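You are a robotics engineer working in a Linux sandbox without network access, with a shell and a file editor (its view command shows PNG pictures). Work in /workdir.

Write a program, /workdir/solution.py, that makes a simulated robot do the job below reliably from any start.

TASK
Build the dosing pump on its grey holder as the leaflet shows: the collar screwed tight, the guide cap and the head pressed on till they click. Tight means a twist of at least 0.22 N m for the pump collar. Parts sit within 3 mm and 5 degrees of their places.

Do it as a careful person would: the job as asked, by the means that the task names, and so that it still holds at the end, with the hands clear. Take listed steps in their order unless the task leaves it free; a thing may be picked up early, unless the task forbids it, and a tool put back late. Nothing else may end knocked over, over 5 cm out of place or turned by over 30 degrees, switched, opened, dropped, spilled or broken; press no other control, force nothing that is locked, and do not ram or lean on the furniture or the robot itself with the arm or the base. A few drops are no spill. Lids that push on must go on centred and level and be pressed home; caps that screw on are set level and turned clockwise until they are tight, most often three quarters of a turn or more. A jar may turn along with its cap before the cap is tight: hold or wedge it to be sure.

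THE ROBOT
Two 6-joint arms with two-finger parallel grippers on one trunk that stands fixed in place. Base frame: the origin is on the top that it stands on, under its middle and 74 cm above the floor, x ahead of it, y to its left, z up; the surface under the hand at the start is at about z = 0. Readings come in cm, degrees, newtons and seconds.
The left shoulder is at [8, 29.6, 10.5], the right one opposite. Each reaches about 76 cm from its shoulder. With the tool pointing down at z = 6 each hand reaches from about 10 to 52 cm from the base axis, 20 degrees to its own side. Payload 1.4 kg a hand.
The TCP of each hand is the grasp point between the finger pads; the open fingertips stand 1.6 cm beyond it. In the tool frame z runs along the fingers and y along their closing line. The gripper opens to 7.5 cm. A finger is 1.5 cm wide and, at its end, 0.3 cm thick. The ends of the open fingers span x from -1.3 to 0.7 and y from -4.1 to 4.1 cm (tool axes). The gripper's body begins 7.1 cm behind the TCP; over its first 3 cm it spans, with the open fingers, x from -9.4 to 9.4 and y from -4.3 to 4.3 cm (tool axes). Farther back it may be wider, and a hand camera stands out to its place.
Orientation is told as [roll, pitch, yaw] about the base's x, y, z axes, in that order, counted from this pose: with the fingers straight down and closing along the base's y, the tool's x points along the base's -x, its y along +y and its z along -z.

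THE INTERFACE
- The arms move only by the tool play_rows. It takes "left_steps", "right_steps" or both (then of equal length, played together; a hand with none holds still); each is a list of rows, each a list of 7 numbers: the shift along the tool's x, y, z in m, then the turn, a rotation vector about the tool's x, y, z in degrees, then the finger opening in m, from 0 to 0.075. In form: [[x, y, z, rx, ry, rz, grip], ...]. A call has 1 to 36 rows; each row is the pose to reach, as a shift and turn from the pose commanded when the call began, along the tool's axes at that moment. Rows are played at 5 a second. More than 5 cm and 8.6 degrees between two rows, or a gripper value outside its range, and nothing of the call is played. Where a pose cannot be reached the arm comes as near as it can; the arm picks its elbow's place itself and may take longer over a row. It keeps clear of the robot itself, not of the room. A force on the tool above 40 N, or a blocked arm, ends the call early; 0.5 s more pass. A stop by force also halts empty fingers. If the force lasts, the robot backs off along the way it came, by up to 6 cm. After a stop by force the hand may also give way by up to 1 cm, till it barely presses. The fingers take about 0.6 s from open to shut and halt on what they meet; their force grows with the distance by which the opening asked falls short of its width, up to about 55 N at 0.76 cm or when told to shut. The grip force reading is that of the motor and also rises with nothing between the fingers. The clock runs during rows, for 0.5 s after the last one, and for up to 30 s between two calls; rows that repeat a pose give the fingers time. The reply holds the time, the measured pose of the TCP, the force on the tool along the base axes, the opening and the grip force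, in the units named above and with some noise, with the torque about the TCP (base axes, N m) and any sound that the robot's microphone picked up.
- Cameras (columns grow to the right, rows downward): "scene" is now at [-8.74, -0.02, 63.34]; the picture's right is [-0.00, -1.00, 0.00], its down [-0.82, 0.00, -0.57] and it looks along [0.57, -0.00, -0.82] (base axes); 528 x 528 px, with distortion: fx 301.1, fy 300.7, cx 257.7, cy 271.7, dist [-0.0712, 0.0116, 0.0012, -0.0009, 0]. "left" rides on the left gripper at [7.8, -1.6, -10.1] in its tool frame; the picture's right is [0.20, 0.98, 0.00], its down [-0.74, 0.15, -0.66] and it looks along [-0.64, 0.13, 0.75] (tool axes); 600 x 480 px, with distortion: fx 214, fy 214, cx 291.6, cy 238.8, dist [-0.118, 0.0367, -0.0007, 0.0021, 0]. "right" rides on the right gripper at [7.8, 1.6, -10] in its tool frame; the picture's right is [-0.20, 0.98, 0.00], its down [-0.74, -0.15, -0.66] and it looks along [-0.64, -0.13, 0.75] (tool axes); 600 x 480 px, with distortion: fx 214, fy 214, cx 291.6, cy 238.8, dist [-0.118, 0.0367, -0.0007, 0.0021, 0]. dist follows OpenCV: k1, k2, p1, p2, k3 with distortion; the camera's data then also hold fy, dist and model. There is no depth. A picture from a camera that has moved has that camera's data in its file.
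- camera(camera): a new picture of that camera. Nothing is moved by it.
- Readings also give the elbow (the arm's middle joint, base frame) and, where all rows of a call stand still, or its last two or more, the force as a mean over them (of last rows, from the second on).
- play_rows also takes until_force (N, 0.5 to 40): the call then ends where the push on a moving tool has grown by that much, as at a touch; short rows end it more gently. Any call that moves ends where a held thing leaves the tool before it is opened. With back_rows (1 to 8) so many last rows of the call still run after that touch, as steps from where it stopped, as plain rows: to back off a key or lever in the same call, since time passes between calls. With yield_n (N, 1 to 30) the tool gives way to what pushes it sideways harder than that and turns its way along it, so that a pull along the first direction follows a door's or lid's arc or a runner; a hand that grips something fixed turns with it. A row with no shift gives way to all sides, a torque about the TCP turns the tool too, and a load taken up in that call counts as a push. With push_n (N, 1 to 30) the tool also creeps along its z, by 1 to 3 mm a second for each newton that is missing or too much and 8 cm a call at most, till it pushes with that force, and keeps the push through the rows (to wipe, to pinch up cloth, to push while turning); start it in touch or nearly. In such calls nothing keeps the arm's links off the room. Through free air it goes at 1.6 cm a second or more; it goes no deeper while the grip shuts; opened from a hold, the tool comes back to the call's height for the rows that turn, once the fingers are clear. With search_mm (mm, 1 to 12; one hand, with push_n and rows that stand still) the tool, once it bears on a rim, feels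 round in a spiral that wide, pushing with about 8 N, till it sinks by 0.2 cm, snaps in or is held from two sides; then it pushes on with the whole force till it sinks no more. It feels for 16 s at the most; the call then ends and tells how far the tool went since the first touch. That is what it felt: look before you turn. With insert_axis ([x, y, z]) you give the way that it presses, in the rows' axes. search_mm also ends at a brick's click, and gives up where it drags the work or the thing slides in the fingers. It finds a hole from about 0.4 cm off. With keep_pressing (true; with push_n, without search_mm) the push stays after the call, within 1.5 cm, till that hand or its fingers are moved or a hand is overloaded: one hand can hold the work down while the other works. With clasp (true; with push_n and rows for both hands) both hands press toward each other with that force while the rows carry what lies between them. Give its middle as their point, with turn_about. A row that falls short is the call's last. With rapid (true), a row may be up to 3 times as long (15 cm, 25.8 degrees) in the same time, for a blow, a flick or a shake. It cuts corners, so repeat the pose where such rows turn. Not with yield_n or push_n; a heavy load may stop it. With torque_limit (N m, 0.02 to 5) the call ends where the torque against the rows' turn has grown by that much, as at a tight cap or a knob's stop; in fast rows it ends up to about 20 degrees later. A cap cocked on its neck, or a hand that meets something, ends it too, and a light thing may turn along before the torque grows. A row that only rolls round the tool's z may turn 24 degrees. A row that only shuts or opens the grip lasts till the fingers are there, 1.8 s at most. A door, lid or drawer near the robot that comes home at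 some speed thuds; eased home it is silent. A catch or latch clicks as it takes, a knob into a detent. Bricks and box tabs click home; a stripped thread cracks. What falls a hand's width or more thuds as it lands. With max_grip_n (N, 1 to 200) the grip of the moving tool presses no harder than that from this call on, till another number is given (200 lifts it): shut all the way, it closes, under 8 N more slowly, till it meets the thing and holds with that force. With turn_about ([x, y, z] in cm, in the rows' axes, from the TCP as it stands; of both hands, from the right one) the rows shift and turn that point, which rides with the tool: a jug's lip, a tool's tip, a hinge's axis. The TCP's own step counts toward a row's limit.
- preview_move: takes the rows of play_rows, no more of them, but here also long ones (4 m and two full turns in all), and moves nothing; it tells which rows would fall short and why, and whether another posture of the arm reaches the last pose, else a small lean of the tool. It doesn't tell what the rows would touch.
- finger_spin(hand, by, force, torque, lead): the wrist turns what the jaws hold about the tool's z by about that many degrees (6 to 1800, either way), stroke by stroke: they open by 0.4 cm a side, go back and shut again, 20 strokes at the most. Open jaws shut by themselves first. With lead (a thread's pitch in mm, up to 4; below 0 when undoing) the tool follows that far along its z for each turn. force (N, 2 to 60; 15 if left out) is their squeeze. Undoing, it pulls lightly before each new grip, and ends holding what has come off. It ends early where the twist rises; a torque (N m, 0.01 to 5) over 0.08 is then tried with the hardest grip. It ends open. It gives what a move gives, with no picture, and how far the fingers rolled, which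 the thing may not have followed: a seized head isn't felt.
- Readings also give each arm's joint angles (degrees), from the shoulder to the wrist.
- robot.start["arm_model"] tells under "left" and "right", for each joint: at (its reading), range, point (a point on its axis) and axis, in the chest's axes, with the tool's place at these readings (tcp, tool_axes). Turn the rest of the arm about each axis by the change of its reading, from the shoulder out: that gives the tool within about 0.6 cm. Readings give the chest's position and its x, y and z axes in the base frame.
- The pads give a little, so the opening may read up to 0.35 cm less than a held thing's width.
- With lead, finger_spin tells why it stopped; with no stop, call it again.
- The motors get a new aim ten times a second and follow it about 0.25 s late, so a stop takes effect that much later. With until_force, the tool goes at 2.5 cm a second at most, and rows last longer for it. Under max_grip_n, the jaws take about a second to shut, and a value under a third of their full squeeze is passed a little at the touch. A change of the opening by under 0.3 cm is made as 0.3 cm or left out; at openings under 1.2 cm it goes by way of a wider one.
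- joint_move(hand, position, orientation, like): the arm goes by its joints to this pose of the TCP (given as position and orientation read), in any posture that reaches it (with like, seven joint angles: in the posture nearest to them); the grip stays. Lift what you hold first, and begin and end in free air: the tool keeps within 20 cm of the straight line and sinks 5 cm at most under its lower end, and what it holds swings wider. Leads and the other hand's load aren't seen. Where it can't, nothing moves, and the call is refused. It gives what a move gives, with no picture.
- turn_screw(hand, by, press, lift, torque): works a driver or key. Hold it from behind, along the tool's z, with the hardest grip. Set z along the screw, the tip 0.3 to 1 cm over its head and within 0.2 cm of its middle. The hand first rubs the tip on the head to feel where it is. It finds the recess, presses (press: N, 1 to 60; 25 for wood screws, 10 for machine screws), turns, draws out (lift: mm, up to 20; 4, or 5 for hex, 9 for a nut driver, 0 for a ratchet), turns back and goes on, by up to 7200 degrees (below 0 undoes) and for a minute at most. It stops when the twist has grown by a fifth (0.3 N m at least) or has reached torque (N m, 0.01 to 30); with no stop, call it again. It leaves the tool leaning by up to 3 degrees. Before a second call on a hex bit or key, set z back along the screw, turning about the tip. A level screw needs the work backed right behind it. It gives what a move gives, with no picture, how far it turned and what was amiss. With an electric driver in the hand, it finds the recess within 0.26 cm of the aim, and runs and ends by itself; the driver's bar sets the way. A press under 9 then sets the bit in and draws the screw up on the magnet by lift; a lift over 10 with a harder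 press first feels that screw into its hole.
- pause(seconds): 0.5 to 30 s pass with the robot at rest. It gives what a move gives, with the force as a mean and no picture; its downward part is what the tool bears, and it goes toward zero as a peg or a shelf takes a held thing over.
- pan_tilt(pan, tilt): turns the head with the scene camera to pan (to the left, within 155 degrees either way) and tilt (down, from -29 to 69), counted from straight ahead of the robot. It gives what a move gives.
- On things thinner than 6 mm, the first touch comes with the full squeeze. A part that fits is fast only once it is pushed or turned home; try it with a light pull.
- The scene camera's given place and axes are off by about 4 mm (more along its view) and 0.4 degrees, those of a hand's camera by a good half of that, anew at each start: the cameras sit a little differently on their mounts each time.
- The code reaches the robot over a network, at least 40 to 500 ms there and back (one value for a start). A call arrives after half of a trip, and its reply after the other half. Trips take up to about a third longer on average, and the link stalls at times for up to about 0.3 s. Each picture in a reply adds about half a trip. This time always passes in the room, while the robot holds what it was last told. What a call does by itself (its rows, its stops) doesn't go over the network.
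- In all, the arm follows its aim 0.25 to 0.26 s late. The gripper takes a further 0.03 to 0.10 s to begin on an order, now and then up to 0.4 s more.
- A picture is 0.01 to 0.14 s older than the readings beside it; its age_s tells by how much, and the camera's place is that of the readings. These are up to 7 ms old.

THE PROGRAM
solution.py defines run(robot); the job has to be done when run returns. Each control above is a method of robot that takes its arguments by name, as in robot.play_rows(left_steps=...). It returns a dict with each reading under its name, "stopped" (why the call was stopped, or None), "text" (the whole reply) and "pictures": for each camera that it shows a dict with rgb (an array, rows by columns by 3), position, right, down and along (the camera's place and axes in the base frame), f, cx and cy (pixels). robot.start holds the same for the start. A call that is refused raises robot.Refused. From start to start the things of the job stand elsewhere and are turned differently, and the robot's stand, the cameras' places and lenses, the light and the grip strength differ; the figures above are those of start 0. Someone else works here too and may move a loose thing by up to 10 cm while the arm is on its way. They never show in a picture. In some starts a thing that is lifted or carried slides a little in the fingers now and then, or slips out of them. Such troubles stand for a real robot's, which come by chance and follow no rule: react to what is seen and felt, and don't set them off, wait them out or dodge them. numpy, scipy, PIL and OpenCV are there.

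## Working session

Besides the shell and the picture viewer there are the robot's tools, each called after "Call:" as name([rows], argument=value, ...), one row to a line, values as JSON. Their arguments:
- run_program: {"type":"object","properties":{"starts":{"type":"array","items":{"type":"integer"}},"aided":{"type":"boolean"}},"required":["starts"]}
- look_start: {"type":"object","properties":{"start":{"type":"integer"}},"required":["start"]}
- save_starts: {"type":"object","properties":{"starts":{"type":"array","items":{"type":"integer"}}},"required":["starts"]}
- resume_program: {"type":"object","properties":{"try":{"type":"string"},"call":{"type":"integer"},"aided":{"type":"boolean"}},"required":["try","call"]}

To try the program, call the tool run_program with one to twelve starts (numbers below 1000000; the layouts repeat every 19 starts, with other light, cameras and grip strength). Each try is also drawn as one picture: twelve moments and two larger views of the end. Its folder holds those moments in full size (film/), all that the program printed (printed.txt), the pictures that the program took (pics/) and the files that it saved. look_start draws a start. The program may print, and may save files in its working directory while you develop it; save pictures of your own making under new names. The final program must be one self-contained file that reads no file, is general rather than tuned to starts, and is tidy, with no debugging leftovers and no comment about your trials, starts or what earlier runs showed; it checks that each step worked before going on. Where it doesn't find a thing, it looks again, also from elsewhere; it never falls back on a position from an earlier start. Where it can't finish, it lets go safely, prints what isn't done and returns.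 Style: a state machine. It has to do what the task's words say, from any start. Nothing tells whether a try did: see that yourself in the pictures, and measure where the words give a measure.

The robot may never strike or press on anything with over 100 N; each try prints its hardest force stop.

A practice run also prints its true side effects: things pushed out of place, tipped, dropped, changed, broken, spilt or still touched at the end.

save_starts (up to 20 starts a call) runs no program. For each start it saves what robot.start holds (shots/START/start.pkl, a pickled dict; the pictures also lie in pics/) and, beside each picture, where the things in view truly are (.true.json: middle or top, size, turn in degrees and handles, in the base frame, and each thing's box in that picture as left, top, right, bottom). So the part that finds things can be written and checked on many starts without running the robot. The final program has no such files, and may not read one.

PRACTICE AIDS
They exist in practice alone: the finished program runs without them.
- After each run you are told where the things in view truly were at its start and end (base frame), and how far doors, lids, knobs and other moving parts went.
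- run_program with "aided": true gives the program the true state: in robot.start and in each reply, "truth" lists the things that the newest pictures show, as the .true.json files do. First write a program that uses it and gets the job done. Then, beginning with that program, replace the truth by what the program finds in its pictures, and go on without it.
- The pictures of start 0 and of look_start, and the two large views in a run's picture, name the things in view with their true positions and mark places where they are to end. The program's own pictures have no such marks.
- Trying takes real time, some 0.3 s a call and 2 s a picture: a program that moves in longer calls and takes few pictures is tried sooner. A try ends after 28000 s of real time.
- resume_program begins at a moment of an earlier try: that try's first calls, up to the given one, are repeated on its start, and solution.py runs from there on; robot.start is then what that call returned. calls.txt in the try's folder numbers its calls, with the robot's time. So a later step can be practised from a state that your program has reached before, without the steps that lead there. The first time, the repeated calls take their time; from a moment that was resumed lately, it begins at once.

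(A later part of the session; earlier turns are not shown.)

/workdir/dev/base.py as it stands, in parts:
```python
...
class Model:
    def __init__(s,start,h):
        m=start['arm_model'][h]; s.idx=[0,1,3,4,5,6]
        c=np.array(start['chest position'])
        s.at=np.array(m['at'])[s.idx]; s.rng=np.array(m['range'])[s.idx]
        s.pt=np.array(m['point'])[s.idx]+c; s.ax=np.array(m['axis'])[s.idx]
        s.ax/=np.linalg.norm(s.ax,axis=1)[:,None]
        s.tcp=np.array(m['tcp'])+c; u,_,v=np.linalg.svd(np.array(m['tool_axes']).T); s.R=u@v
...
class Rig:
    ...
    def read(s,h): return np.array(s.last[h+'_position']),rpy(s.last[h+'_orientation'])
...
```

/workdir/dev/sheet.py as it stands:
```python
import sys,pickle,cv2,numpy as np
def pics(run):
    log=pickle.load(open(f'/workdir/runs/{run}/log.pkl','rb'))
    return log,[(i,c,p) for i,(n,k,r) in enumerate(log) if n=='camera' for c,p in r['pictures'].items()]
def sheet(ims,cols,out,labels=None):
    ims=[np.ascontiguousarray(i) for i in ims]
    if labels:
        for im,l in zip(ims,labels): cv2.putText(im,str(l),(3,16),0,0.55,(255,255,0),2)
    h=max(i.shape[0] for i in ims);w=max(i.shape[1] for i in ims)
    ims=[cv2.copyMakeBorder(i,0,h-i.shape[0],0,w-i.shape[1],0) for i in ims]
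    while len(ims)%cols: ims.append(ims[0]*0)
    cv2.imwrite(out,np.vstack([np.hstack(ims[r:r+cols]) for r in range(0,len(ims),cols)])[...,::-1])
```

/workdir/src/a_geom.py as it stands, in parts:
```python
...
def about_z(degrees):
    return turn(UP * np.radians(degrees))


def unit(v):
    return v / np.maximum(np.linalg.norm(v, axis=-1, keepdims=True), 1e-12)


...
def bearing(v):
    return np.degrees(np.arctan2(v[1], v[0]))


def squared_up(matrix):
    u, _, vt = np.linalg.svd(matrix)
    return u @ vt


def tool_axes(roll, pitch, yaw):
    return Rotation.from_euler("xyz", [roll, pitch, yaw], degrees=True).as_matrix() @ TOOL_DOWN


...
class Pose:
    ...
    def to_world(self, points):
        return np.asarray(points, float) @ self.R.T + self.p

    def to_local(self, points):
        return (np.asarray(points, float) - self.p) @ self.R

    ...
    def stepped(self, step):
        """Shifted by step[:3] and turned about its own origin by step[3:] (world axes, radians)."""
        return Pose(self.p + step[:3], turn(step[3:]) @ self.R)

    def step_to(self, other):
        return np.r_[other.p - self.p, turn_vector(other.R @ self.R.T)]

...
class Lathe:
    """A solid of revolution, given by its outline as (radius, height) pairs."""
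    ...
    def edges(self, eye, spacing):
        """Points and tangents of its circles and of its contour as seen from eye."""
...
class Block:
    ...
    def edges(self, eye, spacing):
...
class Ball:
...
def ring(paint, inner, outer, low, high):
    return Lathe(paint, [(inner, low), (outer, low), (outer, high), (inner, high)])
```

```bash
cd /workdir; cat > src/b_parts.py <<'E'


# ---------------------------------------------------------------- the parts

RIM = 7.8

SHAPES = {
    "holder": [
        Block("wood", (-4.5, -5.0, 0.0), (4.5, 5.0, 1.0)),
        Lathe("grey", [(1.85, 1.0), (2.45, 1.0), (2.45, RIM - 0.08), (2.37, RIM), (1.97, RIM), (1.85, RIM - 0.15)]),
    ],
    "tray": [Block("wood", (-6.2, -3.5, 0.0), (6.2, 3.5, 0.6))],
    "gasket": [ring("black", 1.85, 2.45, 0.0, 0.4)],
    "barrel": [Lathe("white", [(0, 0), (1.75, 0), (1.75, 6.5), (2.45, 6.5), (2.45, 6.8), (1.75, 6.8),
                               (1.75, 8.4), (1.58, 8.4), (1.58, 1.0), (0, 1.0)])],
    "ball": [Ball("steel", 0.8)],
    "cage": [ring("red", 0.45, 1.5, 0.0, 1.8)],
    "spring": [Lathe("steel", [(0, 0), (1.3, 0), (1.3, 3.0), (0, 3.0)])],
    "piston": [
        Lathe("black", [(0, 0), (1.5, 0), (1.5, 0.8), (0, 0.8)]),
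        Lathe("white", [(0, 0.8), (1.45, 0.8), (1.45, 1.1), (0.65, 1.1), (0.65, 7.5), (0.55, 7.6), (0, 7.6)]),
    ],
    "collar": [Lathe("blue", [(2.55, 0), (2.85, 0), (2.85, 2.02), (2.77, 2.1), (1.85, 2.1), (1.85, 1.85), (2.55, 1.85)])],
    "cap": [Lathe("red", [(1.8, 0), (2.1, 0), (2.1, 1.12), (2.02, 1.2), (1.05, 1.2), (1.05, 2.0), (0.72, 2.0),
                          (0.72, 1.0), (1.8, 1.0)])],
    "head": [
        Lathe("blue", [(0, 0), (1.35, 0), (1.35, 1.8), (2.0, 1.8), (2.0, 2.7), (1.8, 2.9), (0, 2.9)]),
        rod("blue", (1.8, 0, 2.2), (6.4, 0, 2.2), 0.42),
        rod("blue", (6.3, 0, 2.3), (6.7, 0, 1.4), 0.36),
    ],
}
E
cat > src/c_sight.py <<'E'


# ---------------------------------------------------------------- pictures

PAINTS = ("wood", "grey", "black", "white", "steel", "red", "blue")
NOTHING = -1


def ramp(x, low, high):
    return np.clip((x - low) / (high - low), 0.0, 1.0)


def sample(image, uv):
    uv = np.asarray(uv, np.float32)
    flat = uv.reshape(-1, 2)
    width = 1024
    padded = np.resize(flat, (-(-len(flat) // width) * width, 2)).reshape(-1, width, 2)
    got = cv2.remap(image, padded, None, cv2.INTER_LINEAR, borderMode=cv2.BORDER_REPLICATE)
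    return got.reshape((-1,) + image.shape[2:])[:len(flat)].reshape(uv.shape[:-1] + image.shape[2:])


def paint_match(paint, colour):
    """How well colours (1, 1, 1 is the table's) fit a paint, from 0 to 1."""
    r, g, b = colour[..., 0], colour[..., 1], colour[..., 2]
    light = (r + g + b) / 3
    warm, rosy = (r - b) / (light + 0.05), (r - g) / (light + 0.05)
    if paint == "red":
        return ramp(rosy, 0.6, 1.1) * ramp((g - b) / (light + 0.05), 0.3, 0.15)
    if paint == "blue":
        return ramp(-warm, 0.35, 0.7)
    if paint == "wood":
        return ramp(warm, 0.25, 0.55) * ramp((g - b) / (light + 0.05), 0.06, 0.16)
    plain = ramp(np.abs(warm), 0.5, 0.25)
    if paint == "black":
        return ramp(light, 0.6, 0.35) * ramp(np.abs(r - b), 0.25, 0.12)
    if paint == "grey":
        return plain * ramp(light, 1.35, 1.1)
    if paint == "white":
        return plain * ramp(light, 0.5, 0.8)
    return np.ones_like(light)


class View:
    """One picture with its lens, its colours scaled by the table's, and its camera's pose."""

    def __init__(self, picture, table_points):
        self.f = np.array([picture["f"], picture.get("fy", picture["f"])])
        self.centre = np.array([picture["cx"], picture["cy"]])
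        self.dist = np.array(picture.get("dist", np.zeros(5)), float)
        axes = np.column_stack([picture["right"], picture["down"], picture["along"]])
        self.stated = self.pose = Pose(picture["position"], squared_up(axes))
        rgb = cv2.GaussianBlur(np.asarray(picture["rgb"], np.float32), (0, 0), 0.6)
        self.size = np.array(rgb.shape[1::-1])
        self.hidden = np.zeros(rgb.shape[:2], np.float32)
        self.colour = rgb / self._table_colour(rgb, table_points)

    def _table_colour(self, rgb, table_points):
        uv = self.project(table_points)
        seen = sample(rgb, uv[self.shows(uv)]) if self.shows(uv).sum() > 30 else rgb[::8, ::8].reshape(-1, 3)
        light = seen.mean(1)
        plain = seen[(np.ptp(seen, axis=1) < 0.25 * light) & (light > 0.6 * np.percentile(light, 75))]
        return np.median(plain if len(plain) else seen, axis=0).astype(np.float32)

    def project(self, points):
        c = self.pose.to_local(points)
        x, y = np.moveaxis(c[..., :2] / np.maximum(c[..., 2:], 1e-3), -1, 0)
        r2 = np.minimum(x * x + y * y, 9.0)
        k1, k2, p1, p2, k3 = self.dist
        gain = 1 + r2 * (k1 + r2 * (k2 + r2 * k3))
        u = x * gain + 2 * p1 * x * y + p2 * (r2 + 2 * x * x)
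        v = y * gain + p1 * (r2 + 2 * y * y) + 2 * p2 * x * y
        return np.where(c[..., 2:] > 0.5, np.stack([u, v], -1) * self.f + self.centre, -1e4)

    def rays(self, uv):
        lens = np.array([[self.f[0], 0, self.centre[0]], [0, self.f[1], self.centre[1]], [0, 0, 1]])
        xy = cv2.undistortPointsIter(np.asarray(uv, float).reshape(-1, 1, 2), lens, self.dist, None, None,
                                     (cv2.TERM_CRITERIA_COUNT, 20, 0)).reshape(-1, 2)
        return unit(np.c_[xy, np.ones(len(xy))]) @ self.pose.R.T

    def shows(self, uv, margin=3):
        inside = ((uv >= margin) & (uv < self.size - 1 - margin)).all(-1)
        return inside & (sample(self.hidden, uv) < 0.5)


class Body:
    def __init__(self, name, pose):
        self.name, self.pose, self.solids = name, pose, SHAPES[name]


def cast(bodies, eye, rays):
    """For each ray the distance, body index, paint index and face of what it meets first."""
    far = np.full(len(rays), np.inf)
    who, paint, face = (np.full(len(rays), NOTHING) for _ in range(3))
    for i, body in enumerate(bodies):
        for j, solid in enumerate(body.solids):
            frame = body.pose * solid.frame
            t, side = solid.cast(frame.to_local(eye), rays @ frame.R)
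            nearer = t < far
            far[nearer], who[nearer], paint[nearer] = t[nearer], i, PAINTS.index(solid.paint)
            face[nearer] = 100 * j + side[nearer]
    return far, who, paint, face


class Outline:
    """The visible contour points of bodies in a view, with the paints on their two sides."""

    def __init__(self, view, bodies, spacing=3.0):
        eye = view.pose.p
        points, tangents, owner, solid_of = [], [], [], []
        for i, body in enumerate(bodies):
            for j, solid in enumerate(body.solids):
                frame = body.pose * solid.frame
                step = spacing * np.linalg.norm(frame.p - eye) / view.f[0]
                p, t = solid.edges(frame.to_local(eye), step)
                points.append(frame.to_world(p))
                tangents.append(t @ frame.R.T)
                owner.append(np.full(len(p), i))
                solid_of.append(np.full(len(p), j))
        self.points, self.owner, self.solid = np.vstack(points), np.concatenate(owner), np.concatenate(solid_of)
        tangents = np.vstack(tangents)
        self.uv = view.project(self.points)
        along = unit(view.project(self.points + 0.01 * tangents) - self.uv)
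        self.normal = np.c_[along[:, 1], -along[:, 0]]
        self.across = unit(np.cross(tangents, self.points - eye))
        flip = ((view.project(self.points + 0.01 * self.across) - self.uv) * self.normal).sum(1) < 0
        self.across[flip] *= -1
        self.keep(view.shows(self.uv))
        self._sort_sides(view, bodies)

    def keep(self, mask):
        for name, value in vars(self).items():
            setattr(self, name, value[mask])

    def _sort_sides(self, view, bodies):
        """Drop hidden points and mere creases; turn the normals to point away from the owner."""
        eye = view.pose.p
        reach = np.linalg.norm(self.points - eye, axis=1)

        def beside(pixels):
            return cast(bodies, eye, unit(self.points - eye + self.across * (pixels * reach / view.f[0])[:, None]))

        a, b = beside(-0.1), beside(0.1)
        gap_a, gap_b = np.minimum(a[0] - reach, 99), np.minimum(b[0] - reach, 99)
        own_a = (a[1] == self.owner) & (np.abs(gap_a) < 0.35)
        own_b = (b[1] == self.owner) & (np.abs(gap_b) < 0.35)
        swap = own_b & ~(own_a & (a[3] // 100 == self.solid))
        self.normal[swap] *= -1
        self.across[swap] *= -1
        self.inner, self.outer = np.where(swap, b[2], a[2]), np.where(swap, a[2], b[2])
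        solid_inside = np.where(swap, b[3], a[3]) // 100
        gap_outside = np.where(swap, gap_a, gap_b)
        contour = (gap_outside > 0.6) | ((self.inner != self.outer) & (gap_outside > -0.35))
        clear = (beside(-1.5)[2] == self.inner) & (beside(1.5)[2] == self.outer)
        self.keep((own_a | own_b) & (solid_inside == self.solid) & contour & clear)

    def plausibility(self, inside, outside):
        """How well colours on the two sides of candidate edges (points by candidates) fit the paints."""
        score = np.ones(inside.shape[:2], np.float32)
        brighter = inside.mean(-1) - outside.mean(-1)
        for inner, outer in set(zip(self.inner, self.outer)):
            rows = (self.inner == inner) & (self.outer == outer)
            paint, behind = PAINTS[inner], PAINTS[outer] if outer != NOTHING else None
            s = paint_match(paint, inside[rows])
            if behind is not None:
                s = s * paint_match(behind, outside[rows])
            if paint == behind:
                s = s * 0.6 * ramp(brighter[rows], 0.0, 0.05)
            elif paint in ("wood", "red", "blue"):
                s = s * (1 - paint_match(paint, outside[rows]))
            elif paint == "black":
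                s = s * ramp(-brighter[rows], 0.0, 0.1)
            elif paint == "white":
                s = s * (0.25 + 0.75 * ramp(brighter[rows], 0.0, 0.05))
            score[rows] = s
        return score

    def measure(self, view, span):
        """Offset along each normal to the likeliest edge within span pixels, and its weight."""
        offsets = np.arange(-span - 2.5, span + 2.6, 0.5)
        line = self.uv[:, None] + offsets[:, None] * self.normal[:, None]
        side = self.normal[:, None, ::-1] * [1, -1]
        colour = sum(sample(view.colour, line + k * side) for k in (-1, 0, 1)) / 3
        slope = np.linalg.norm(colour[:, 5:-3] - colour[:, 3:-5], axis=-1)
        left, mid, right = slope[:, :-2], slope[:, 1:-1], slope[:, 2:]
        places = offsets[5:-5]
        score = self.plausibility(colour[:, 1:-9], colour[:, 9:-1]) * mid / (mid + 0.08)
        score *= (mid >= left) & (mid > right) & (mid > 0.025)
        score *= sample(view.hidden, line[:, 5:-5]) < 0.5
        best = (score * np.exp(-0.5 * (places / (span + 0.5)) ** 2)).argmax(1)
        rows = np.arange(len(best))
        l, m, r = left[rows, best], mid[rows, best], right[rows, best]
        return places[best] + 0.25 * (l - r) / np.minimum(l - 2 * m + r, -1e-6), score[rows, best]

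    def best_shift(self, view, span):
        """The shift in the picture, up to span pixels, at which the whole outline fits best."""
        best = np.zeros(2)
        for reach, step in ((span, 2.0), (2.0, 1.0)):
            ticks = np.arange(-reach, reach + 0.1, step)
            shifts = best + np.array(list(itertools.product(ticks, ticks)))
            uv = self.uv[:, None] + shifts
            inside = sample(view.colour, uv - 2 * self.normal[:, None])
            outside = sample(view.colour, uv + 2 * self.normal[:, None])
            contrast = np.linalg.norm(inside - outside, axis=-1)
            score = (self.plausibility(inside, outside) * contrast / (contrast + 0.2)).mean(0)
            best = shifts[(score * (1 - 0.1 * (shifts ** 2).sum(1) / span ** 2)).argmax()]
        return best


class Prior:
    """A belief about a pose, alone or relative to another item's, with its spread in given axes."""

    def __init__(self, item, pose, shift, twist, axes=None, parent=None):
        self.item, self.pose, self.parent = item, pose, parent
        self.axes = np.eye(3) if axes is None else axes
        self.weights = 1 / np.r_[np.broadcast_to(shift, 3), np.radians(np.broadcast_to(twist, 3))]

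    def rows(self, slot):
        base = self.parent.pose if self.parent else Pose()
        weigh = self.weights[:, None] * np.kron(np.eye(2), (base.R @ self.axes).T)
        jacobian = np.zeros((6, 6 * len(slot)))
        jacobian[:, slot[self.item]] = weigh
        if self.parent in slot:
            carry = np.eye(6)
            carry[:3, 3:] = np.cross(np.eye(3), self.item.pose.p - base.p).T
            jacobian[:, slot[self.parent]] = -weigh @ carry
        return jacobian, weigh @ self.item.pose.step_to(base * self.pose)


def fit(views, bodies, priors, spans=(6, 4, 2.5, 2), shifts=None):
    """Move the views and bodies that have priors until the outlines lie on the pictures' edges.

    shifts gives first guesses, as pixels for (view, body). Returns for each (view, body) the
    share of its outline that was found and how many points that outline has.
    """
    items = list(dict.fromkeys(prior.item for prior in priors))
    slot = {item: slice(6 * i, 6 * i + 6) for i, item in enumerate(items)}
    support = {}
    for span in ((0,) if shifts else ()) + tuple(spans):
        marks = []
        for view in views:
            o = Outline(view, bodies)
            if not len(o.uv):
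                continue
            if span:
                offset, weight = o.measure(view, span)
            else:
                guess = np.array([shifts.get((view, bodies[i]), (np.nan, np.nan)) for i in o.owner])
                offset, weight = np.nan_to_num((guess * o.normal).sum(1)), np.isfinite(guess[:, 0]) * 0.2
            local = np.zeros_like(o.points)
            for i, body in enumerate(bodies):
                local[o.owner == i] = body.pose.to_local(o.points[o.owner == i])
            marks.append((view, o, local, o.uv + offset[:, None] * o.normal, weight))
        for _ in range(4):
            blocks = [prior.rows(slot) for prior in priors]
            for view, o, local, goal, weight in marks:
                for i, body in enumerate(bodies):
                    mine = o.owner == i
                    if not mine.any():
                        support[view, body] = (0.0, 0)
                        continue
                    points = body.pose.to_world(local[mine])
                    uv = view.project(points)
                    miss = ((goal[mine] - uv) * o.normal[mine]).sum(1)
                    moved = view.project(points[:, None] + 1e-3 * np.eye(3)) - uv[:, None]
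                    pull = (moved * o.normal[mine, None]).sum(-1) * 1e3
                    jacobian = np.zeros((len(points), 6 * len(items)))
                    for item, sign in ((body, 1), (view, -1)):
                        if item in slot:
                            jacobian[:, slot[item]] = sign * np.c_[pull, np.cross(points - item.pose.p, pull)]
                    scale = 0.3 * span if span else 50.0
                    root = np.sqrt(weight[mine] / (1 + (miss / scale) ** 2)) / 0.8
                    blocks.append((jacobian * root[:, None], miss * root))
                    support[view, body] = (np.mean((np.abs(miss) < 1.0) & (weight[mine] > 0.12)), int(mine.sum()))
            jacobian, miss = np.vstack([b[0] for b in blocks]), np.concatenate([b[1] for b in blocks])
            step = np.linalg.solve(jacobian.T @ jacobian, jacobian.T @ miss)
            for item in items:
                item.pose = item.pose.stepped(step[slot[item]])
    return support
E
cat > dev/lib.py <<'E'
import glob,sys,pickle,json
sys.path.insert(0,'/workdir/dev')
for _f in sorted(glob.glob('/workdir/src/*.py')): exec(compile(open(_f).read(),_f,'exec'))
from sheet import sheet,pics
np.set_printoptions(precision=2,suppress=True,linewidth=200)
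TP=np.array([(x,y,0.) for x in np.arange(10,50,1.5) for y in np.arange(-32,30,1.5)])
TN={'gasket':'gasket','pump barrel':'barrel','valve ball':'ball','ball cage':'cage','pump spring':'spring','piston':'piston','pump collar':'collar','guide cap':'cap','pump head':'head'}
def true_bodies(things):
    B={}
    for t in things:
        if t['name'] in TN:
            n=TN[t['name']]; p=np.array(t['centre'],float); p[2]=t['foot_top_z'][0] if n!='ball' else p[2]-.8
            R=about_z(t['yaw']) if n=='head' else np.eye(3)
            if n=='head': p-=R[:,0]*2.5
            B[n]=Body(n,Pose(p,R))
    return B
def overlay(view,bodies,zoom=3,box=None,span=2,pad=15):
    o=Outline(view,bodies); im=np.clip(view.colour*150,0,255).astype(np.uint8)
    if not len(o.uv): return im
    off,w=o.measure(view,span)
    if box is None: box=np.r_[np.maximum(o.uv.min(0)-pad,0),np.minimum(o.uv.max(0)+pad,view.size)].astype(int)
    if zoom>20: zoom=zoom/max(box[2]-box[0],box[3]-box[1])
    im=cv2.resize(im[box[1]:box[3],box[0]:box[2]],None,fx=zoom,fy=zoom,interpolation=cv2.INTER_CUBIC)
    for uv,n,d,k in zip(o.uv,o.normal,off,w):
        a=(uv-box[:2]+.5)*zoom-.5; b=(uv+n*d-box[:2]+.5)*zoom-.5
        cv2.circle(im,tuple((a*8).astype(int)),10,(0,255,0) if k>.12 and abs(d)<1 else (255,0,255),-1,cv2.LINE_AA,3)
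        if k>.12: cv2.line(im,tuple((a*8).astype(int)),tuple((b*8).astype(int)),(255,255,0),1,cv2.LINE_AA,3)
    return im[::-1,::-1] if view.f[0]<260 else im
E
cat > dev/t1.py <<'E'
from lib import *
import time
log,P=pics('005_start0')
B=true_bodies(log[0][2]['truth'])
H=Body('holder',Pose([33.1,0,0]))
ims=[]
for i,c,p in P:
    if i not in (54,56,59,61,63,65,67,70,71,72,75,23): continue
    v=View(p,TP); t=time.time()
    o=Outline(v,[H]); s=o.best_shift(v,30)
    r=fit([v],[H],[Prior(v,v.stated,1.0,4)],shifts={(v,H):s})
    d=v.stated.step_to(v.pose)
    print(i,c,s,list(r.values()),d[:3],np.degrees(d[3:]),round(time.time()-t,2))
    ims.append(overlay(v,[H],480))
sheet(ims,4,'/workdir/view/a.png')
E
cd dev; python3 t1.py
```

```text
23 right [ 6. -1.] [(np.float64(0.8913043478260869), 184)] [-0.56  0.58 -0.45] [ 0.63 -1.09 -3.8 ] 0.07
54 left [ 6. -3.] [(np.float64(0.8447488584474886), 219)] [-0.48 -0.23 -0.38] [-0.83 -3.   -1.31] 0.06
56 left [ 7. -3.] [(np.float64(0.8063063063063063), 222)] [-0.54 -0.29 -0.29] [-0.54 -3.05 -1.25] 0.07
59 left [  5. -10.] [(np.float64(0.46621621621621623), 148)] [ 0.47 -0.27  1.14] [-0.14  0.84 -1.17] 0.04
61 left [  5. -10.] [(np.float64(0.49295774647887325), 142)] [ 1.1  -0.13  0.37] [-1.07  1.76 -2.26] 0.04
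63 left [10. -3.] [(np.float64(0.8033707865168539), 178)] [-0.69 -0.76 -0.48] [-0.09 -3.61  1.28] 0.05
65 left [  7. -14.] [(np.float64(0.704), 125)] [ 0.86 -1.52  1.08] [ 2.32  1.17 -0.77] 0.04
67 left [  7. -14.] [(np.float64(0.5784313725490197), 102)] [ 0.94 -1.22  1.08] [ 1.61  1.31 -0.71] 0.04
70 left [ 7. -8.] [(np.float64(0.8963414634146342), 164)] [-0.58 -0.26 -0.34] [-0.78 -3.38 -1.23] 0.05
71 right [-3. -1.] [(np.float64(0.9644970414201184), 169)] [-0.54  0.49 -0.13] [ 1.28  0.2  -3.47] 0.05
72 scene [0. 2.] [(np.float64(0.8961038961038961), 77)] [-0.12  0.03 -0.24] [ 0.11 -0.56 -0.23] 0.03
75 right [-4. -1.] [(np.float64(0.9647058823529412), 170)] [-0.7   0.63 -0.15] [ 1.   -0.07 -3.59] 0.05
```

View /workdir/view/a.png

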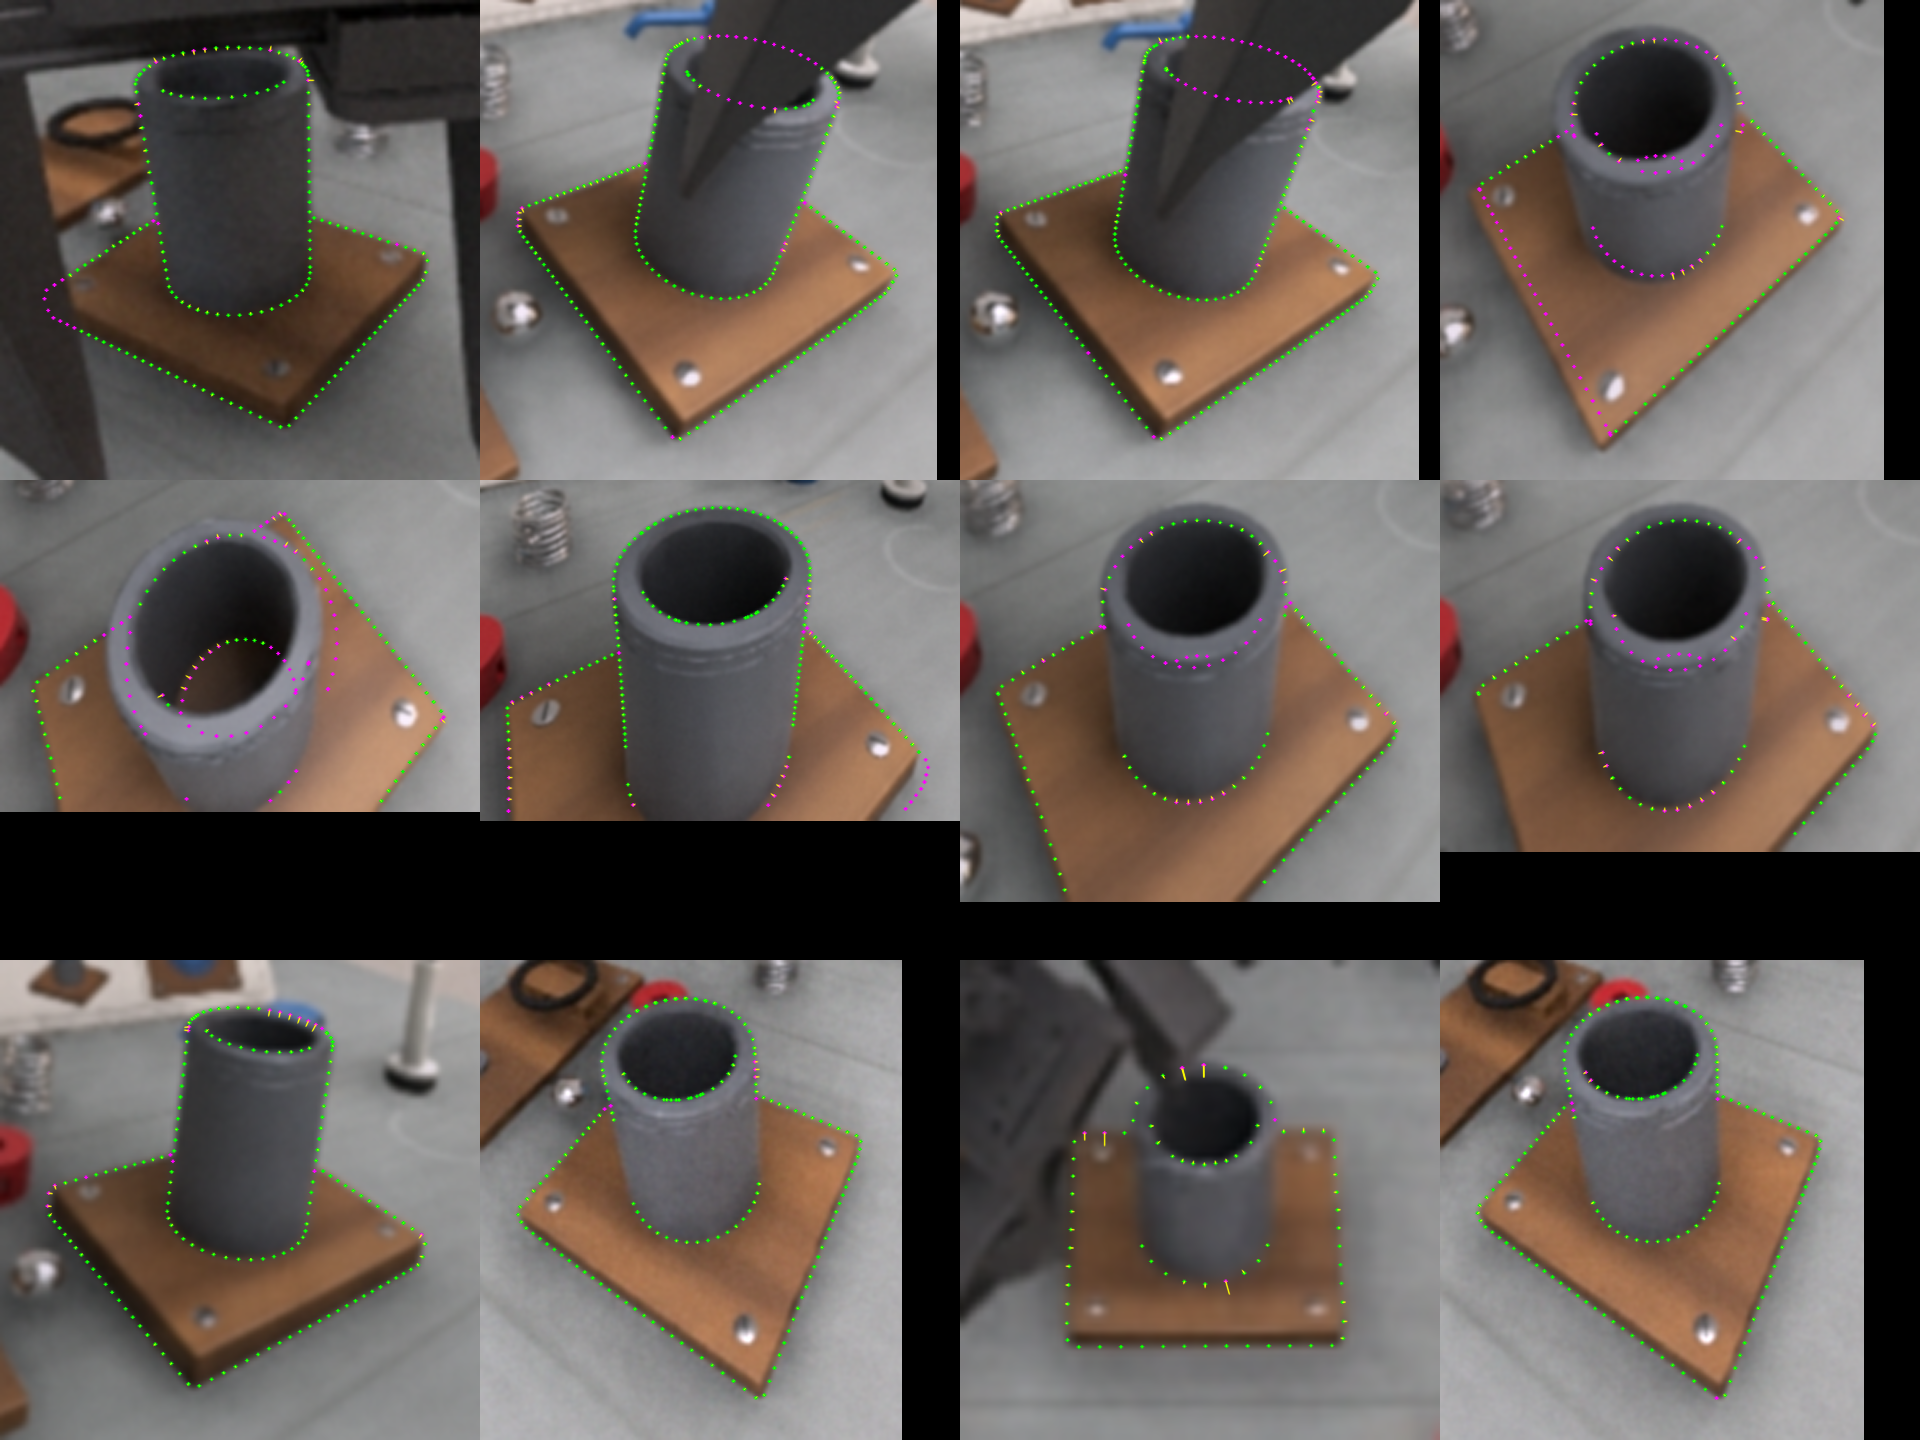

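```bash
cd /workdir; python3 - <<'E'
import re
s=open('src/c_sight.py').read()
s=s.replace("a, b = beside(-0.1), beside(0.1)","a, b = beside(-0.01), beside(0.01)")
s=s.replace("""            elif paint == "black":
                s = s * ramp(-brighter[rows], 0.0, 0.1)
""","""            elif paint == "black":
                s = s * ramp(-brighter[rows], 0.0, 0.1)
            elif paint == "grey" and behind is None:
                s = s * 0.6 * ramp(-brighter[rows], 0.0, 0.1)
""")
open('src/c_sight.py','w').write(s)
s=open('src/b_parts.py').read()
s=s.replace("""(1.85, RIM - 0.15)]),
    ],""","""(1.85, RIM - 0.15)]),
    ] + [rod("steel", (x, y, 1.0), (x, y, 1.03), 0.42) for x in (-3.5, 3.5) for y in (-4.0, 4.0)],""")
open('src/b_parts.py','w').write(s)
E
cat >> dev/lib.py <<'E'
def dims(views,bodies,span=2.5,acc=None,show=True):
    acc={} if acc is None else acc
    for v in views:
        o=Outline(v,bodies,1.5)
        if not len(o.uv): continue
        off,w=o.measure(v,span)
        for k in np.flatnonzero(w>.2):
            b=bodies[o.owner[k]]; s=b.solids[o.solid[k]]; F=b.pose*s.frame; L=F.to_local(o.points[k])
            if isinstance(s,Lathe):
                r=np.hypot(*L[:2]); on=np.abs(s.a-[r,L[2]]).max(1)<1e-6
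                key=(b.name,int(o.solid[k]),'circ' if on.any() else 'side',round(r,2),round(L[2],2) if on.any() else -1)
                D=np.array([[L[0]/r,L[1]/r,0],[0,0,1]])@F.R.T
            elif isinstance(s,Block):
                e=[0 if abs(L[a]-s.ends[0,a])<1e-6 else 1 if abs(L[a]-s.ends[1,a])<1e-6 else -1 for a in range(3)]
                a=0 if e[0]>=0 else 1
                if e[2]<0: continue
                key=(b.name,int(o.solid[k]),'xy'[a],round(abs(L[a]),2),round(L[2],2)); D=np.array([np.eye(3)[a]*np.sign(L[a]),[0,0,1]])@F.R.T
            else:
                key=(b.name,0,'ball',s.radius,-1); D=np.array([unit(L),[0,0,0]])@F.R.T
            J=(v.project(o.points[k]+1e-3*D)-o.uv[k])@o.normal[k]*1e3
            acc.setdefault(key,[]).append((J[0],J[1],off[k],w[k]))
    if show:
        for key in sorted(acc):
            A=np.array(acc[key])
            if len(A)<12: continue
            x=np.zeros(2)
            for _ in range(5):
                ww=A[:,3]/(1+((A[:,2]-A[:,:2]@x)/.5)**2); H=(A[:,:2].T*ww)@A[:,:2]+np.eye(2)*30
                x=np.linalg.solve(H,(A[:,:2].T*ww)@A[:,2])
            print(*key,len(A),'dr,dz',x,'sd',np.sqrt(np.diag(np.linalg.inv(H))))
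    return acc
def tool_of(log,i,c):
    for j in range(i,-1,-1):
        r=log[j][2]
        if c+'_position' in r: return Pose(r[c+'_position'],tool_axes(*r[c+'_orientation'])),r
E
cat > dev/t1.py <<'E'
from lib import *
import time
log,P=pics('005_start0')
B=true_bodies(log[0][2]['truth'])
H=Body('holder',Pose([33.1,0,0])); T=Body('tray',Pose([36.0,12.4,0]))
bodies=[H,T]+list(B.values())
err={'right':np.array([-.55,.55,-.2,1,-.3,-3.6]),'left':np.array([-.55,-.25,-.35,-.7,-3.1,-1.25]),'scene':np.zeros(6)}
V=[]
for i,c,p in P:
    v=View(p,TP); v.i=i; v.c=c
    if c!='scene':
        Rh=about_z(bearing(v.pose.R[:,2])-(-45 if c=='left' else 45)); e=err[c]
        v.pose=v.pose.stepped(np.r_[Rh@e[:3],Rh@np.radians(e[3:])])
    o=Outline(v,bodies); s=o.best_shift(v,16)
    r=fit([v],bodies,[Prior(v,v.pose,.7,2)],shifts={(v,b):s for b in bodies},spans=(8,6,4,3,2))
    V.append(v)
pr=[Prior(v,v.stated,1,4) for v in V]+[Prior(b,b.pose,[.04,.04,.01],[.01,.01,3 if b.name=='head' else .01]) for b in B.values()]+[Prior(b,b.pose,[1,1,.001],[.01,.01,3]) for b in (H,T)]
r=fit(V,bodies,pr,spans=(4,3,2,2))
for v in V:
    d=v.stated.step_to(v.pose); print(v.i,v.c,d[:3],np.degrees(d[3:]),' '.join(f'{b.name[:4]}{r[v,b][0]:.1f}' for b in bodies if r[v,b][1]>20))
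for b in bodies: print(b.name,b.pose.p,b.pose.yaw)
dims(V,bodies)
pickle.dump(({v.i:(v.pose.p,v.pose.R) for v in V},{b.name:(b.pose.p,b.pose.R) for b in bodies}),open('fit5.pkl','wb'))
D={v.i:v for v in V}
sheet([overlay(D[i],[B[n]] if n in B else [H] if n=='holder' else [T],400) for i,n in [(7,'collar'),(13,'piston'),(19,'head'),(25,'cap'),(32,'barrel'),(30,'barrel'),(38,'gasket'),(50,'cage'),(50,'spring'),(63,'holder'),(61,'holder'),(54,'tray')]],4,'/workdir/view/a.png')
E
cd dev; time python3 t1.py
```

```text
5 right [0.03 0.59 0.2 ] [ 0.05 -0.25 -3.94] hold0.8 spri0.5 pist0.1 coll0.8 head0.0
7 right [-0.37  0.56  0.39] [ 1.73 -0.02 -3.33] hold0.6 spri0.4 pist0.3 coll0.8 head0.2
11 right [-0.21  0.63  0.09] [ 0.32 -0.93 -3.83] hold0.8 gask0.9 cage0.8 spri0.5 pist0.5 coll0.7 head0.7
13 right [-0.47  0.53  0.3 ] [ 1.83  0.06 -3.3 ] hold0.8 cage0.7 spri0.7 pist0.5 head0.8
17 right [-0.02  0.51  0.13] [ 1.02  0.3  -3.61] hold0.7 cage0.7 spri0.6 pist0.5 head0.7
19 right [-0.37  0.5   0.24] [ 1.49  0.36 -3.26] hold0.8 cage0.7 spri0.6 pist0.5 head0.7
23 right [-0.61  0.64  0.12] [ 0.12 -0.18 -3.95] hold0.7 tray0.2 gask0.9 barr0.4 ball0.3 spri0.6 pist0.6 coll0.8 cap0.8 head0.4
25 right [-0.82  0.42  0.26] [ 1.13  1.05 -3.27] hold0.7 tray0.2 gask0.5 barr0.1 spri0.7 pist0.5 coll0.8 cap1.0 head0.6
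30 left [-0.74 -0.16 -0.17] [ 0.51 -3.23 -1.68] hold0.8 tray0.9 gask0.9 barr0.7 ball0.7 cage0.7 spri0.6 head0.8
32 left [-0.7  -0.08  0.08] [ 0.97 -2.94 -1.07] hold0.8 tray1.0 gask0.9 barr0.6 ball0.5 cage0.6 spri0.5 head0.7
36 left [-0.76 -0.34 -0.22] [ 0.04 -3.2  -1.38] hold0.7 tray0.8 gask0.9 ball0.7 cage0.5 spri0.5 pist0.5 head0.6
38 left [-0.7  -0.23  0.01] [ 0.66 -3.27 -0.8 ] hold0.7 tray0.9 gask0.9 ball0.6 cage0.5 spri0.4 head0.7
42 left [-0.64 -0.22 -0.16] [-0.26 -3.18 -1.07] hold0.6 tray1.0 gask0.9 ball0.7 cage0.6 spri0.6 pist0.6 coll0.9 head0.4
44 left [-0.63 -0.22 -0.13] [ 0.24 -3.23 -0.83] hold0.6 tray1.0 gask0.8 ball0.8 cage0.5 spri0.7 head0.3
48 left [-0.85 -0.48 -0.12] [ 0.05 -3.18 -1.28] hold0.7 tray1.0 cage0.6 spri0.5 pist0.6 head0.8
50 left [-0.74 -0.35  0.04] [ 0.33 -2.56 -0.94] hold0.7 tray0.9 gask0.8 cage0.5 spri0.6 pist0.6 head0.7
54 left [-0.57 -0.21 -0.11] [-0.44 -2.79 -1.29] hold0.8 tray1.0 gask0.9 ball0.6 cage0.7 spri0.6 pist0.1 coll0.8 cap0.8 head0.4
56 left [-0.56 -0.24 -0.09] [-0.37 -2.74 -1.34] hold0.7 tray1.0 gask0.9 ball0.5 cage0.7 spri0.7 pist0.1 coll0.8 cap0.8 head0.5
59 left [-0.67 -0.3  -0.26] [-1.   -2.88 -1.3 ] hold0.8 tray0.9 gask0.8 ball0.4 cage0.8 spri0.4 pist0.4 coll0.9 cap0.8 head0.9
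61 left [-0.59 -0.32 -0.18] [-0.84 -2.64 -1.18] hold0.5 tray1.0 cage0.6 spri0.6 pist0.4 coll0.9 cap0.6 head0.9
63 left [-0.7  -0.29 -0.14] [-0.35 -2.97 -0.77] hold0.5 cage0.6 spri0.6 pist0.4 coll0.9 cap0.6 head0.9
65 left [-0.67 -0.34 -0.08] [-0.7  -2.88 -1.03] hold0.7 tray1.0 gask0.8 cage0.7 spri0.5 pist0.6 coll0.9 cap0.7 head0.8
67 left [-0.72 -0.38 -0.11] [-0.53 -2.88 -1.01] hold0.7 tray0.9 gask1.0 cage0.7 spri0.5 pist0.6 coll1.0 cap0.7 head0.8
70 left [-0.68 -0.26  0.12] [-0.27 -2.88 -1.17] hold0.8 tray1.0 gask0.9 ball0.7 cage0.8 spri0.6 pist0.6 coll0.7 cap0.8 head0.2
71 right [-0.84  0.63 -0.04] [ 1.04 -0.22 -3.75] hold0.8 tray1.0 gask0.9 barr0.8 ball0.5 spri0.5 pist0.6 head0.8
72 scene [-0.28  0.49  0.06] [-0.13 -0.48 -0.47] hold0.8 tray0.2 gask0.0 barr0.5 ball0.3 spri0.4 pist0.6 coll1.0 cap0.7 head0.7
74 left [-0.7  -0.27  0.12] [-0.26 -2.9  -1.14] hold0.8 tray1.0 gask1.0 ball0.5 cage0.7 spri0.9 pist0.6 coll0.7 cap0.8 head0.2
75 right [-0.87  0.63 -0.06] [ 1.06 -0.18 -3.72] hold0.8 tray1.0 gask0.9 barr0.8 ball0.6 spri0.8 pist0.5 head0.8
holder [33.03  0.02  0.  ] -0.03251528259640391
tray [36.04 12.55  0.  ] 0.07220546599988835
gasket [38.63 12.55  1.65] 3.0488168132859544e-07
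barrel [32.26 24.06 -0.  ] -4.9416535416346074e-08
ball [33.65  7.2  -0.01] 7.836441025064236e-09
cage [40.01  6.33 -0.04] 8.87519220414858e-07
spring [46.02  2.54  0.  ] 1.5967508477498675e-07
piston [ 39.   -17.79   0.04] -8.57225020955579e-08
collar [ 31.57 -24.1   -0.01] -1.7623511028388894e-08
cap [ 23.15 -10.03  -0.03] 7.841635905705792e-08
head [ 45.34 -14.    -0.04] 69.75330532361315
ball 0 ball 0.8 -1 394 dr,dz [-0.04  0.  ] sd [0.01 0.18]
barrel 0 circ 1.58 8.4 85 dr,dz [ 0.06 -0.07] sd [0.03 0.04]
barrel 0 circ 1.75 0.0 90 dr,dz [-0.01  0.17] sd [0.02 0.06]
barrel 0 circ 1.75 8.4 123 dr,dz [-0.01 -0.06] sd [0.02 0.02]
barrel 0 circ 2.45 6.5 170 dr,dz [-0.01  0.01] sd [0.01 0.03]
barrel 0 circ 2.45 6.8 105 dr,dz [-0.01  0.05] sd [0.01 0.03]
barrel 0 side 1.75 -1 229 dr,dz [ 0.05 -0.  ] sd [0.01 0.18]
barrel 0 side 2.45 -1 14 dr,dz [0. 0.] sd [0.02 0.18]
cage 0 circ 0.45 1.8 121 dr,dz [0.02 0.  ] sd [0.02 0.03]
cage 0 circ 1.5 -0.0 487 dr,dz [-0.09  0.04] sd [0.01 0.02]
cage 0 circ 1.5 1.8 718 dr,dz [-0.02 -0.03] sd [0.01 0.01]
cage 0 side 1.5 -1 424 dr,dz [-0.05  0.  ] sd [0.01 0.18]
cap 0 circ 0.72 1.0 36 dr,dz [ 0.07 -0.  ] sd [0.05 0.1 ]
cap 0 circ 0.72 2.0 79 dr,dz [0.02 0.02] sd [0.02 0.03]
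cap 0 circ 1.05 2.0 109 dr,dz [ 0.05 -0.03] sd [0.03 0.03]
cap 0 circ 2.02 1.2 76 dr,dz [-0.05 -0.01] sd [0.1  0.08]
cap 0 circ 2.1 0.0 283 dr,dz [-0.01 -0.01] sd [0.01 0.02]
cap 0 circ 2.1 1.12 337 dr,dz [-0.   -0.06] sd [0.01 0.02]
cap 0 side 1.05 -1 25 dr,dz [0.03 0.  ] sd [0.03 0.18]
cap 0 side 2.1 -1 135 dr,dz [-0.01 -0.  ] sd [0.01 0.18]
collar 0 circ 1.85 1.85 265 dr,dz [0.03 0.12] sd [0.02 0.03]
collar 0 circ 1.85 2.1 317 dr,dz [0.01 0.01] sd [0.01 0.01]
collar 0 circ 2.55 -0.0 138 dr,dz [0.08 0.04] sd [0.04 0.04]
collar 0 circ 2.77 2.1 301 dr,dz [ 0.   -0.05] sd [0.06 0.04]
collar 0 circ 2.85 -0.0 534 dr,dz [-0.03 -0.02] sd [0.01 0.01]
collar 0 circ 2.85 2.02 336 dr,dz [-0.01 -0.05] sd [0.01 0.02]
collar 0 side 2.85 -1 260 dr,dz [0. 0.] sd [0.01 0.18]
gasket 0 circ 1.85 -0.0 564 dr,dz [0.01 0.01] sd [0.01 0.01]
gasket 0 circ 1.85 0.4 354 dr,dz [ 0.01 -0.08] sd [0.01 0.02]
gasket 0 circ 2.45 -0.0 737 dr,dz [-0. -0.] sd [0.   0.01]
gasket 0 circ 2.45 0.4 850 dr,dz [-0.01 -0.01] sd [0.   0.01]
gasket 0 side 2.45 -1 96 dr,dz [-0.01  0.  ] sd [0.01 0.18]
head 0 circ 1.35 0.0 408 dr,dz [-0.01 -0.  ] sd [0.02 0.02]
head 0 circ 1.8 2.9 364 dr,dz [-0.11  0.  ] sd [0.04 0.03]
head 0 circ 2.0 1.8 454 dr,dz [-0.06 -0.04] sd [0.01 0.02]
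head 0 circ 2.0 2.7 268 dr,dz [-0.03 -0.12] sd [0.02 0.03]
head 0 side 1.35 -1 147 dr,dz [-0.01 -0.  ] sd [0.01 0.18]
head 0 side 1.9 -1 31 dr,dz [-0.07 -0.07] sd [0.13 0.13]
head 0 side 2.0 -1 142 dr,dz [-0.03 -0.  ] sd [0.01 0.18]
head 1 circ 0.42 4.6 24 dr,dz [-0.19 -0.08] sd [0.07 0.07]
head 1 side 0.42 -1 768 dr,dz [ 0.01 -0.  ] sd [0.01 0.18]
head 2 circ 0.36 0.0 23 dr,dz [-0.19  0.12] sd [0.06 0.1 ]
head 2 circ 0.36 0.98 108 dr,dz [0.01 0.09] sd [0.05 0.04]
head 2 side 0.36 -1 120 dr,dz [-0.12 -0.  ] sd [0.02 0.18]
holder 0 x 4.5 0.0 630 dr,dz [0.   0.01] sd [0.01 0.02]
holder 0 x 4.5 1.0 1223 dr,dz [-0.01  0.02] sd [0.   0.01]
holder 0 y 5.0 0.0 875 dr,dz [-0.01 -0.03] sd [0.01 0.01]
holder 0 y 5.0 1.0 572 dr,dz [-0.02  0.04] sd [0.01 0.01]
holder 1 circ 1.85 7.65 205 dr,dz [0.03 0.05] sd [0.02 0.04]
holder 1 circ 1.97 7.8 197 dr,dz [0.03 0.08] sd [0.03 0.02]
holder 1 circ 2.37 7.8 333 dr,dz [0.09 0.02] sd [0.02 0.01]
holder 1 circ 2.45 1.0 813 dr,dz [0.05 0.08] sd [0.01 0.01]
holder 1 circ 2.45 7.72 371 dr,dz [0.   0.09] sd [0.01 0.02]
holder 1 side 2.41 -1 19 dr,dz [0.05 0.05] sd [0.13 0.13]
holder 1 side 2.45 -1 1480 dr,dz [ 0.01 -0.  ] sd [0.   0.18]
holder 2 circ 0.42 -0.0 127 dr,dz [-0.07  0.06] sd [0.02 0.04]
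holder 2 circ 0.42 0.03 136 dr,dz [-0.05  0.05] sd [0.02 0.03]
holder 3 circ 0.42 -0.0 111 dr,dz [-0.06  0.04] sd [0.02 0.04]
holder 3 circ 0.42 0.03 110 dr,dz [-0.07  0.06] sd [0.02 0.03]
holder 4 circ 0.42 0.0 89 dr,dz [-0.05  0.07] sd [0.02 0.04]
holder 4 circ 0.42 0.03 88 dr,dz [-0.05  0.1 ] sd [0.02 0.03]
holder 5 circ 0.42 -0.0 138 dr,dz [-0.08  0.1 ] sd [0.02 0.03]
holder 5 circ 0.42 0.03 163 dr,dz [-0.08  0.13] sd [0.01 0.03]
piston 0 circ 1.5 -0.0 392 dr,dz [0.   0.15] sd [0.01 0.02]
piston 0 side 1.5 -1 62 dr,dz [-0.04  0.  ] sd [0.02 0.18]
piston 1 circ 0.55 7.6 73 dr,dz [ 0.02 -0.05] sd [0.04 0.02]
piston 1 circ 0.65 7.5 66 dr,dz [-0.01 -0.07] sd [0.01 0.03]
piston 1 circ 1.45 0.8 313 dr,dz [0.08 0.2 ] sd [0.01 0.02]
piston 1 circ 1.45 1.1 293 dr,dz [-0.06  0.18] sd [0.01 0.02]
piston 1 side 0.6 -1 14 dr,dz [-0.02 -0.02] sd [0.13 0.13]
piston 1 side 0.65 -1 634 dr,dz [ 0. -0.] sd [0.   0.18]
spring 0 circ 1.3 -0.0 518 dr,dz [-0.04  0.03] sd [0.02 0.02]
spring 0 circ 1.3 3.0 518 dr,dz [-0.13 -0.04] sd [0.02 0.02]
spring 0 side 1.3 -1 787 dr,dz [-0.03  0.  ] sd [0.01 0.18]
tray 0 x 6.2 -0.0 322 dr,dz [0.01 0.  ] sd [0.01 0.03]
tray 0 x 6.2 0.6 509 dr,dz [-0.02  0.05] sd [0.01 0.02]
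tray 0 y 3.5 -0.0 604 dr,dz [-0.  0.] sd [0.01 0.02]
tray 0 y 3.5 0.6 1486 dr,dz [-0.    0.02] sd [0.   0.01]
real	0m19.889s
user	0m21.308s
sys	0m0.360s
```

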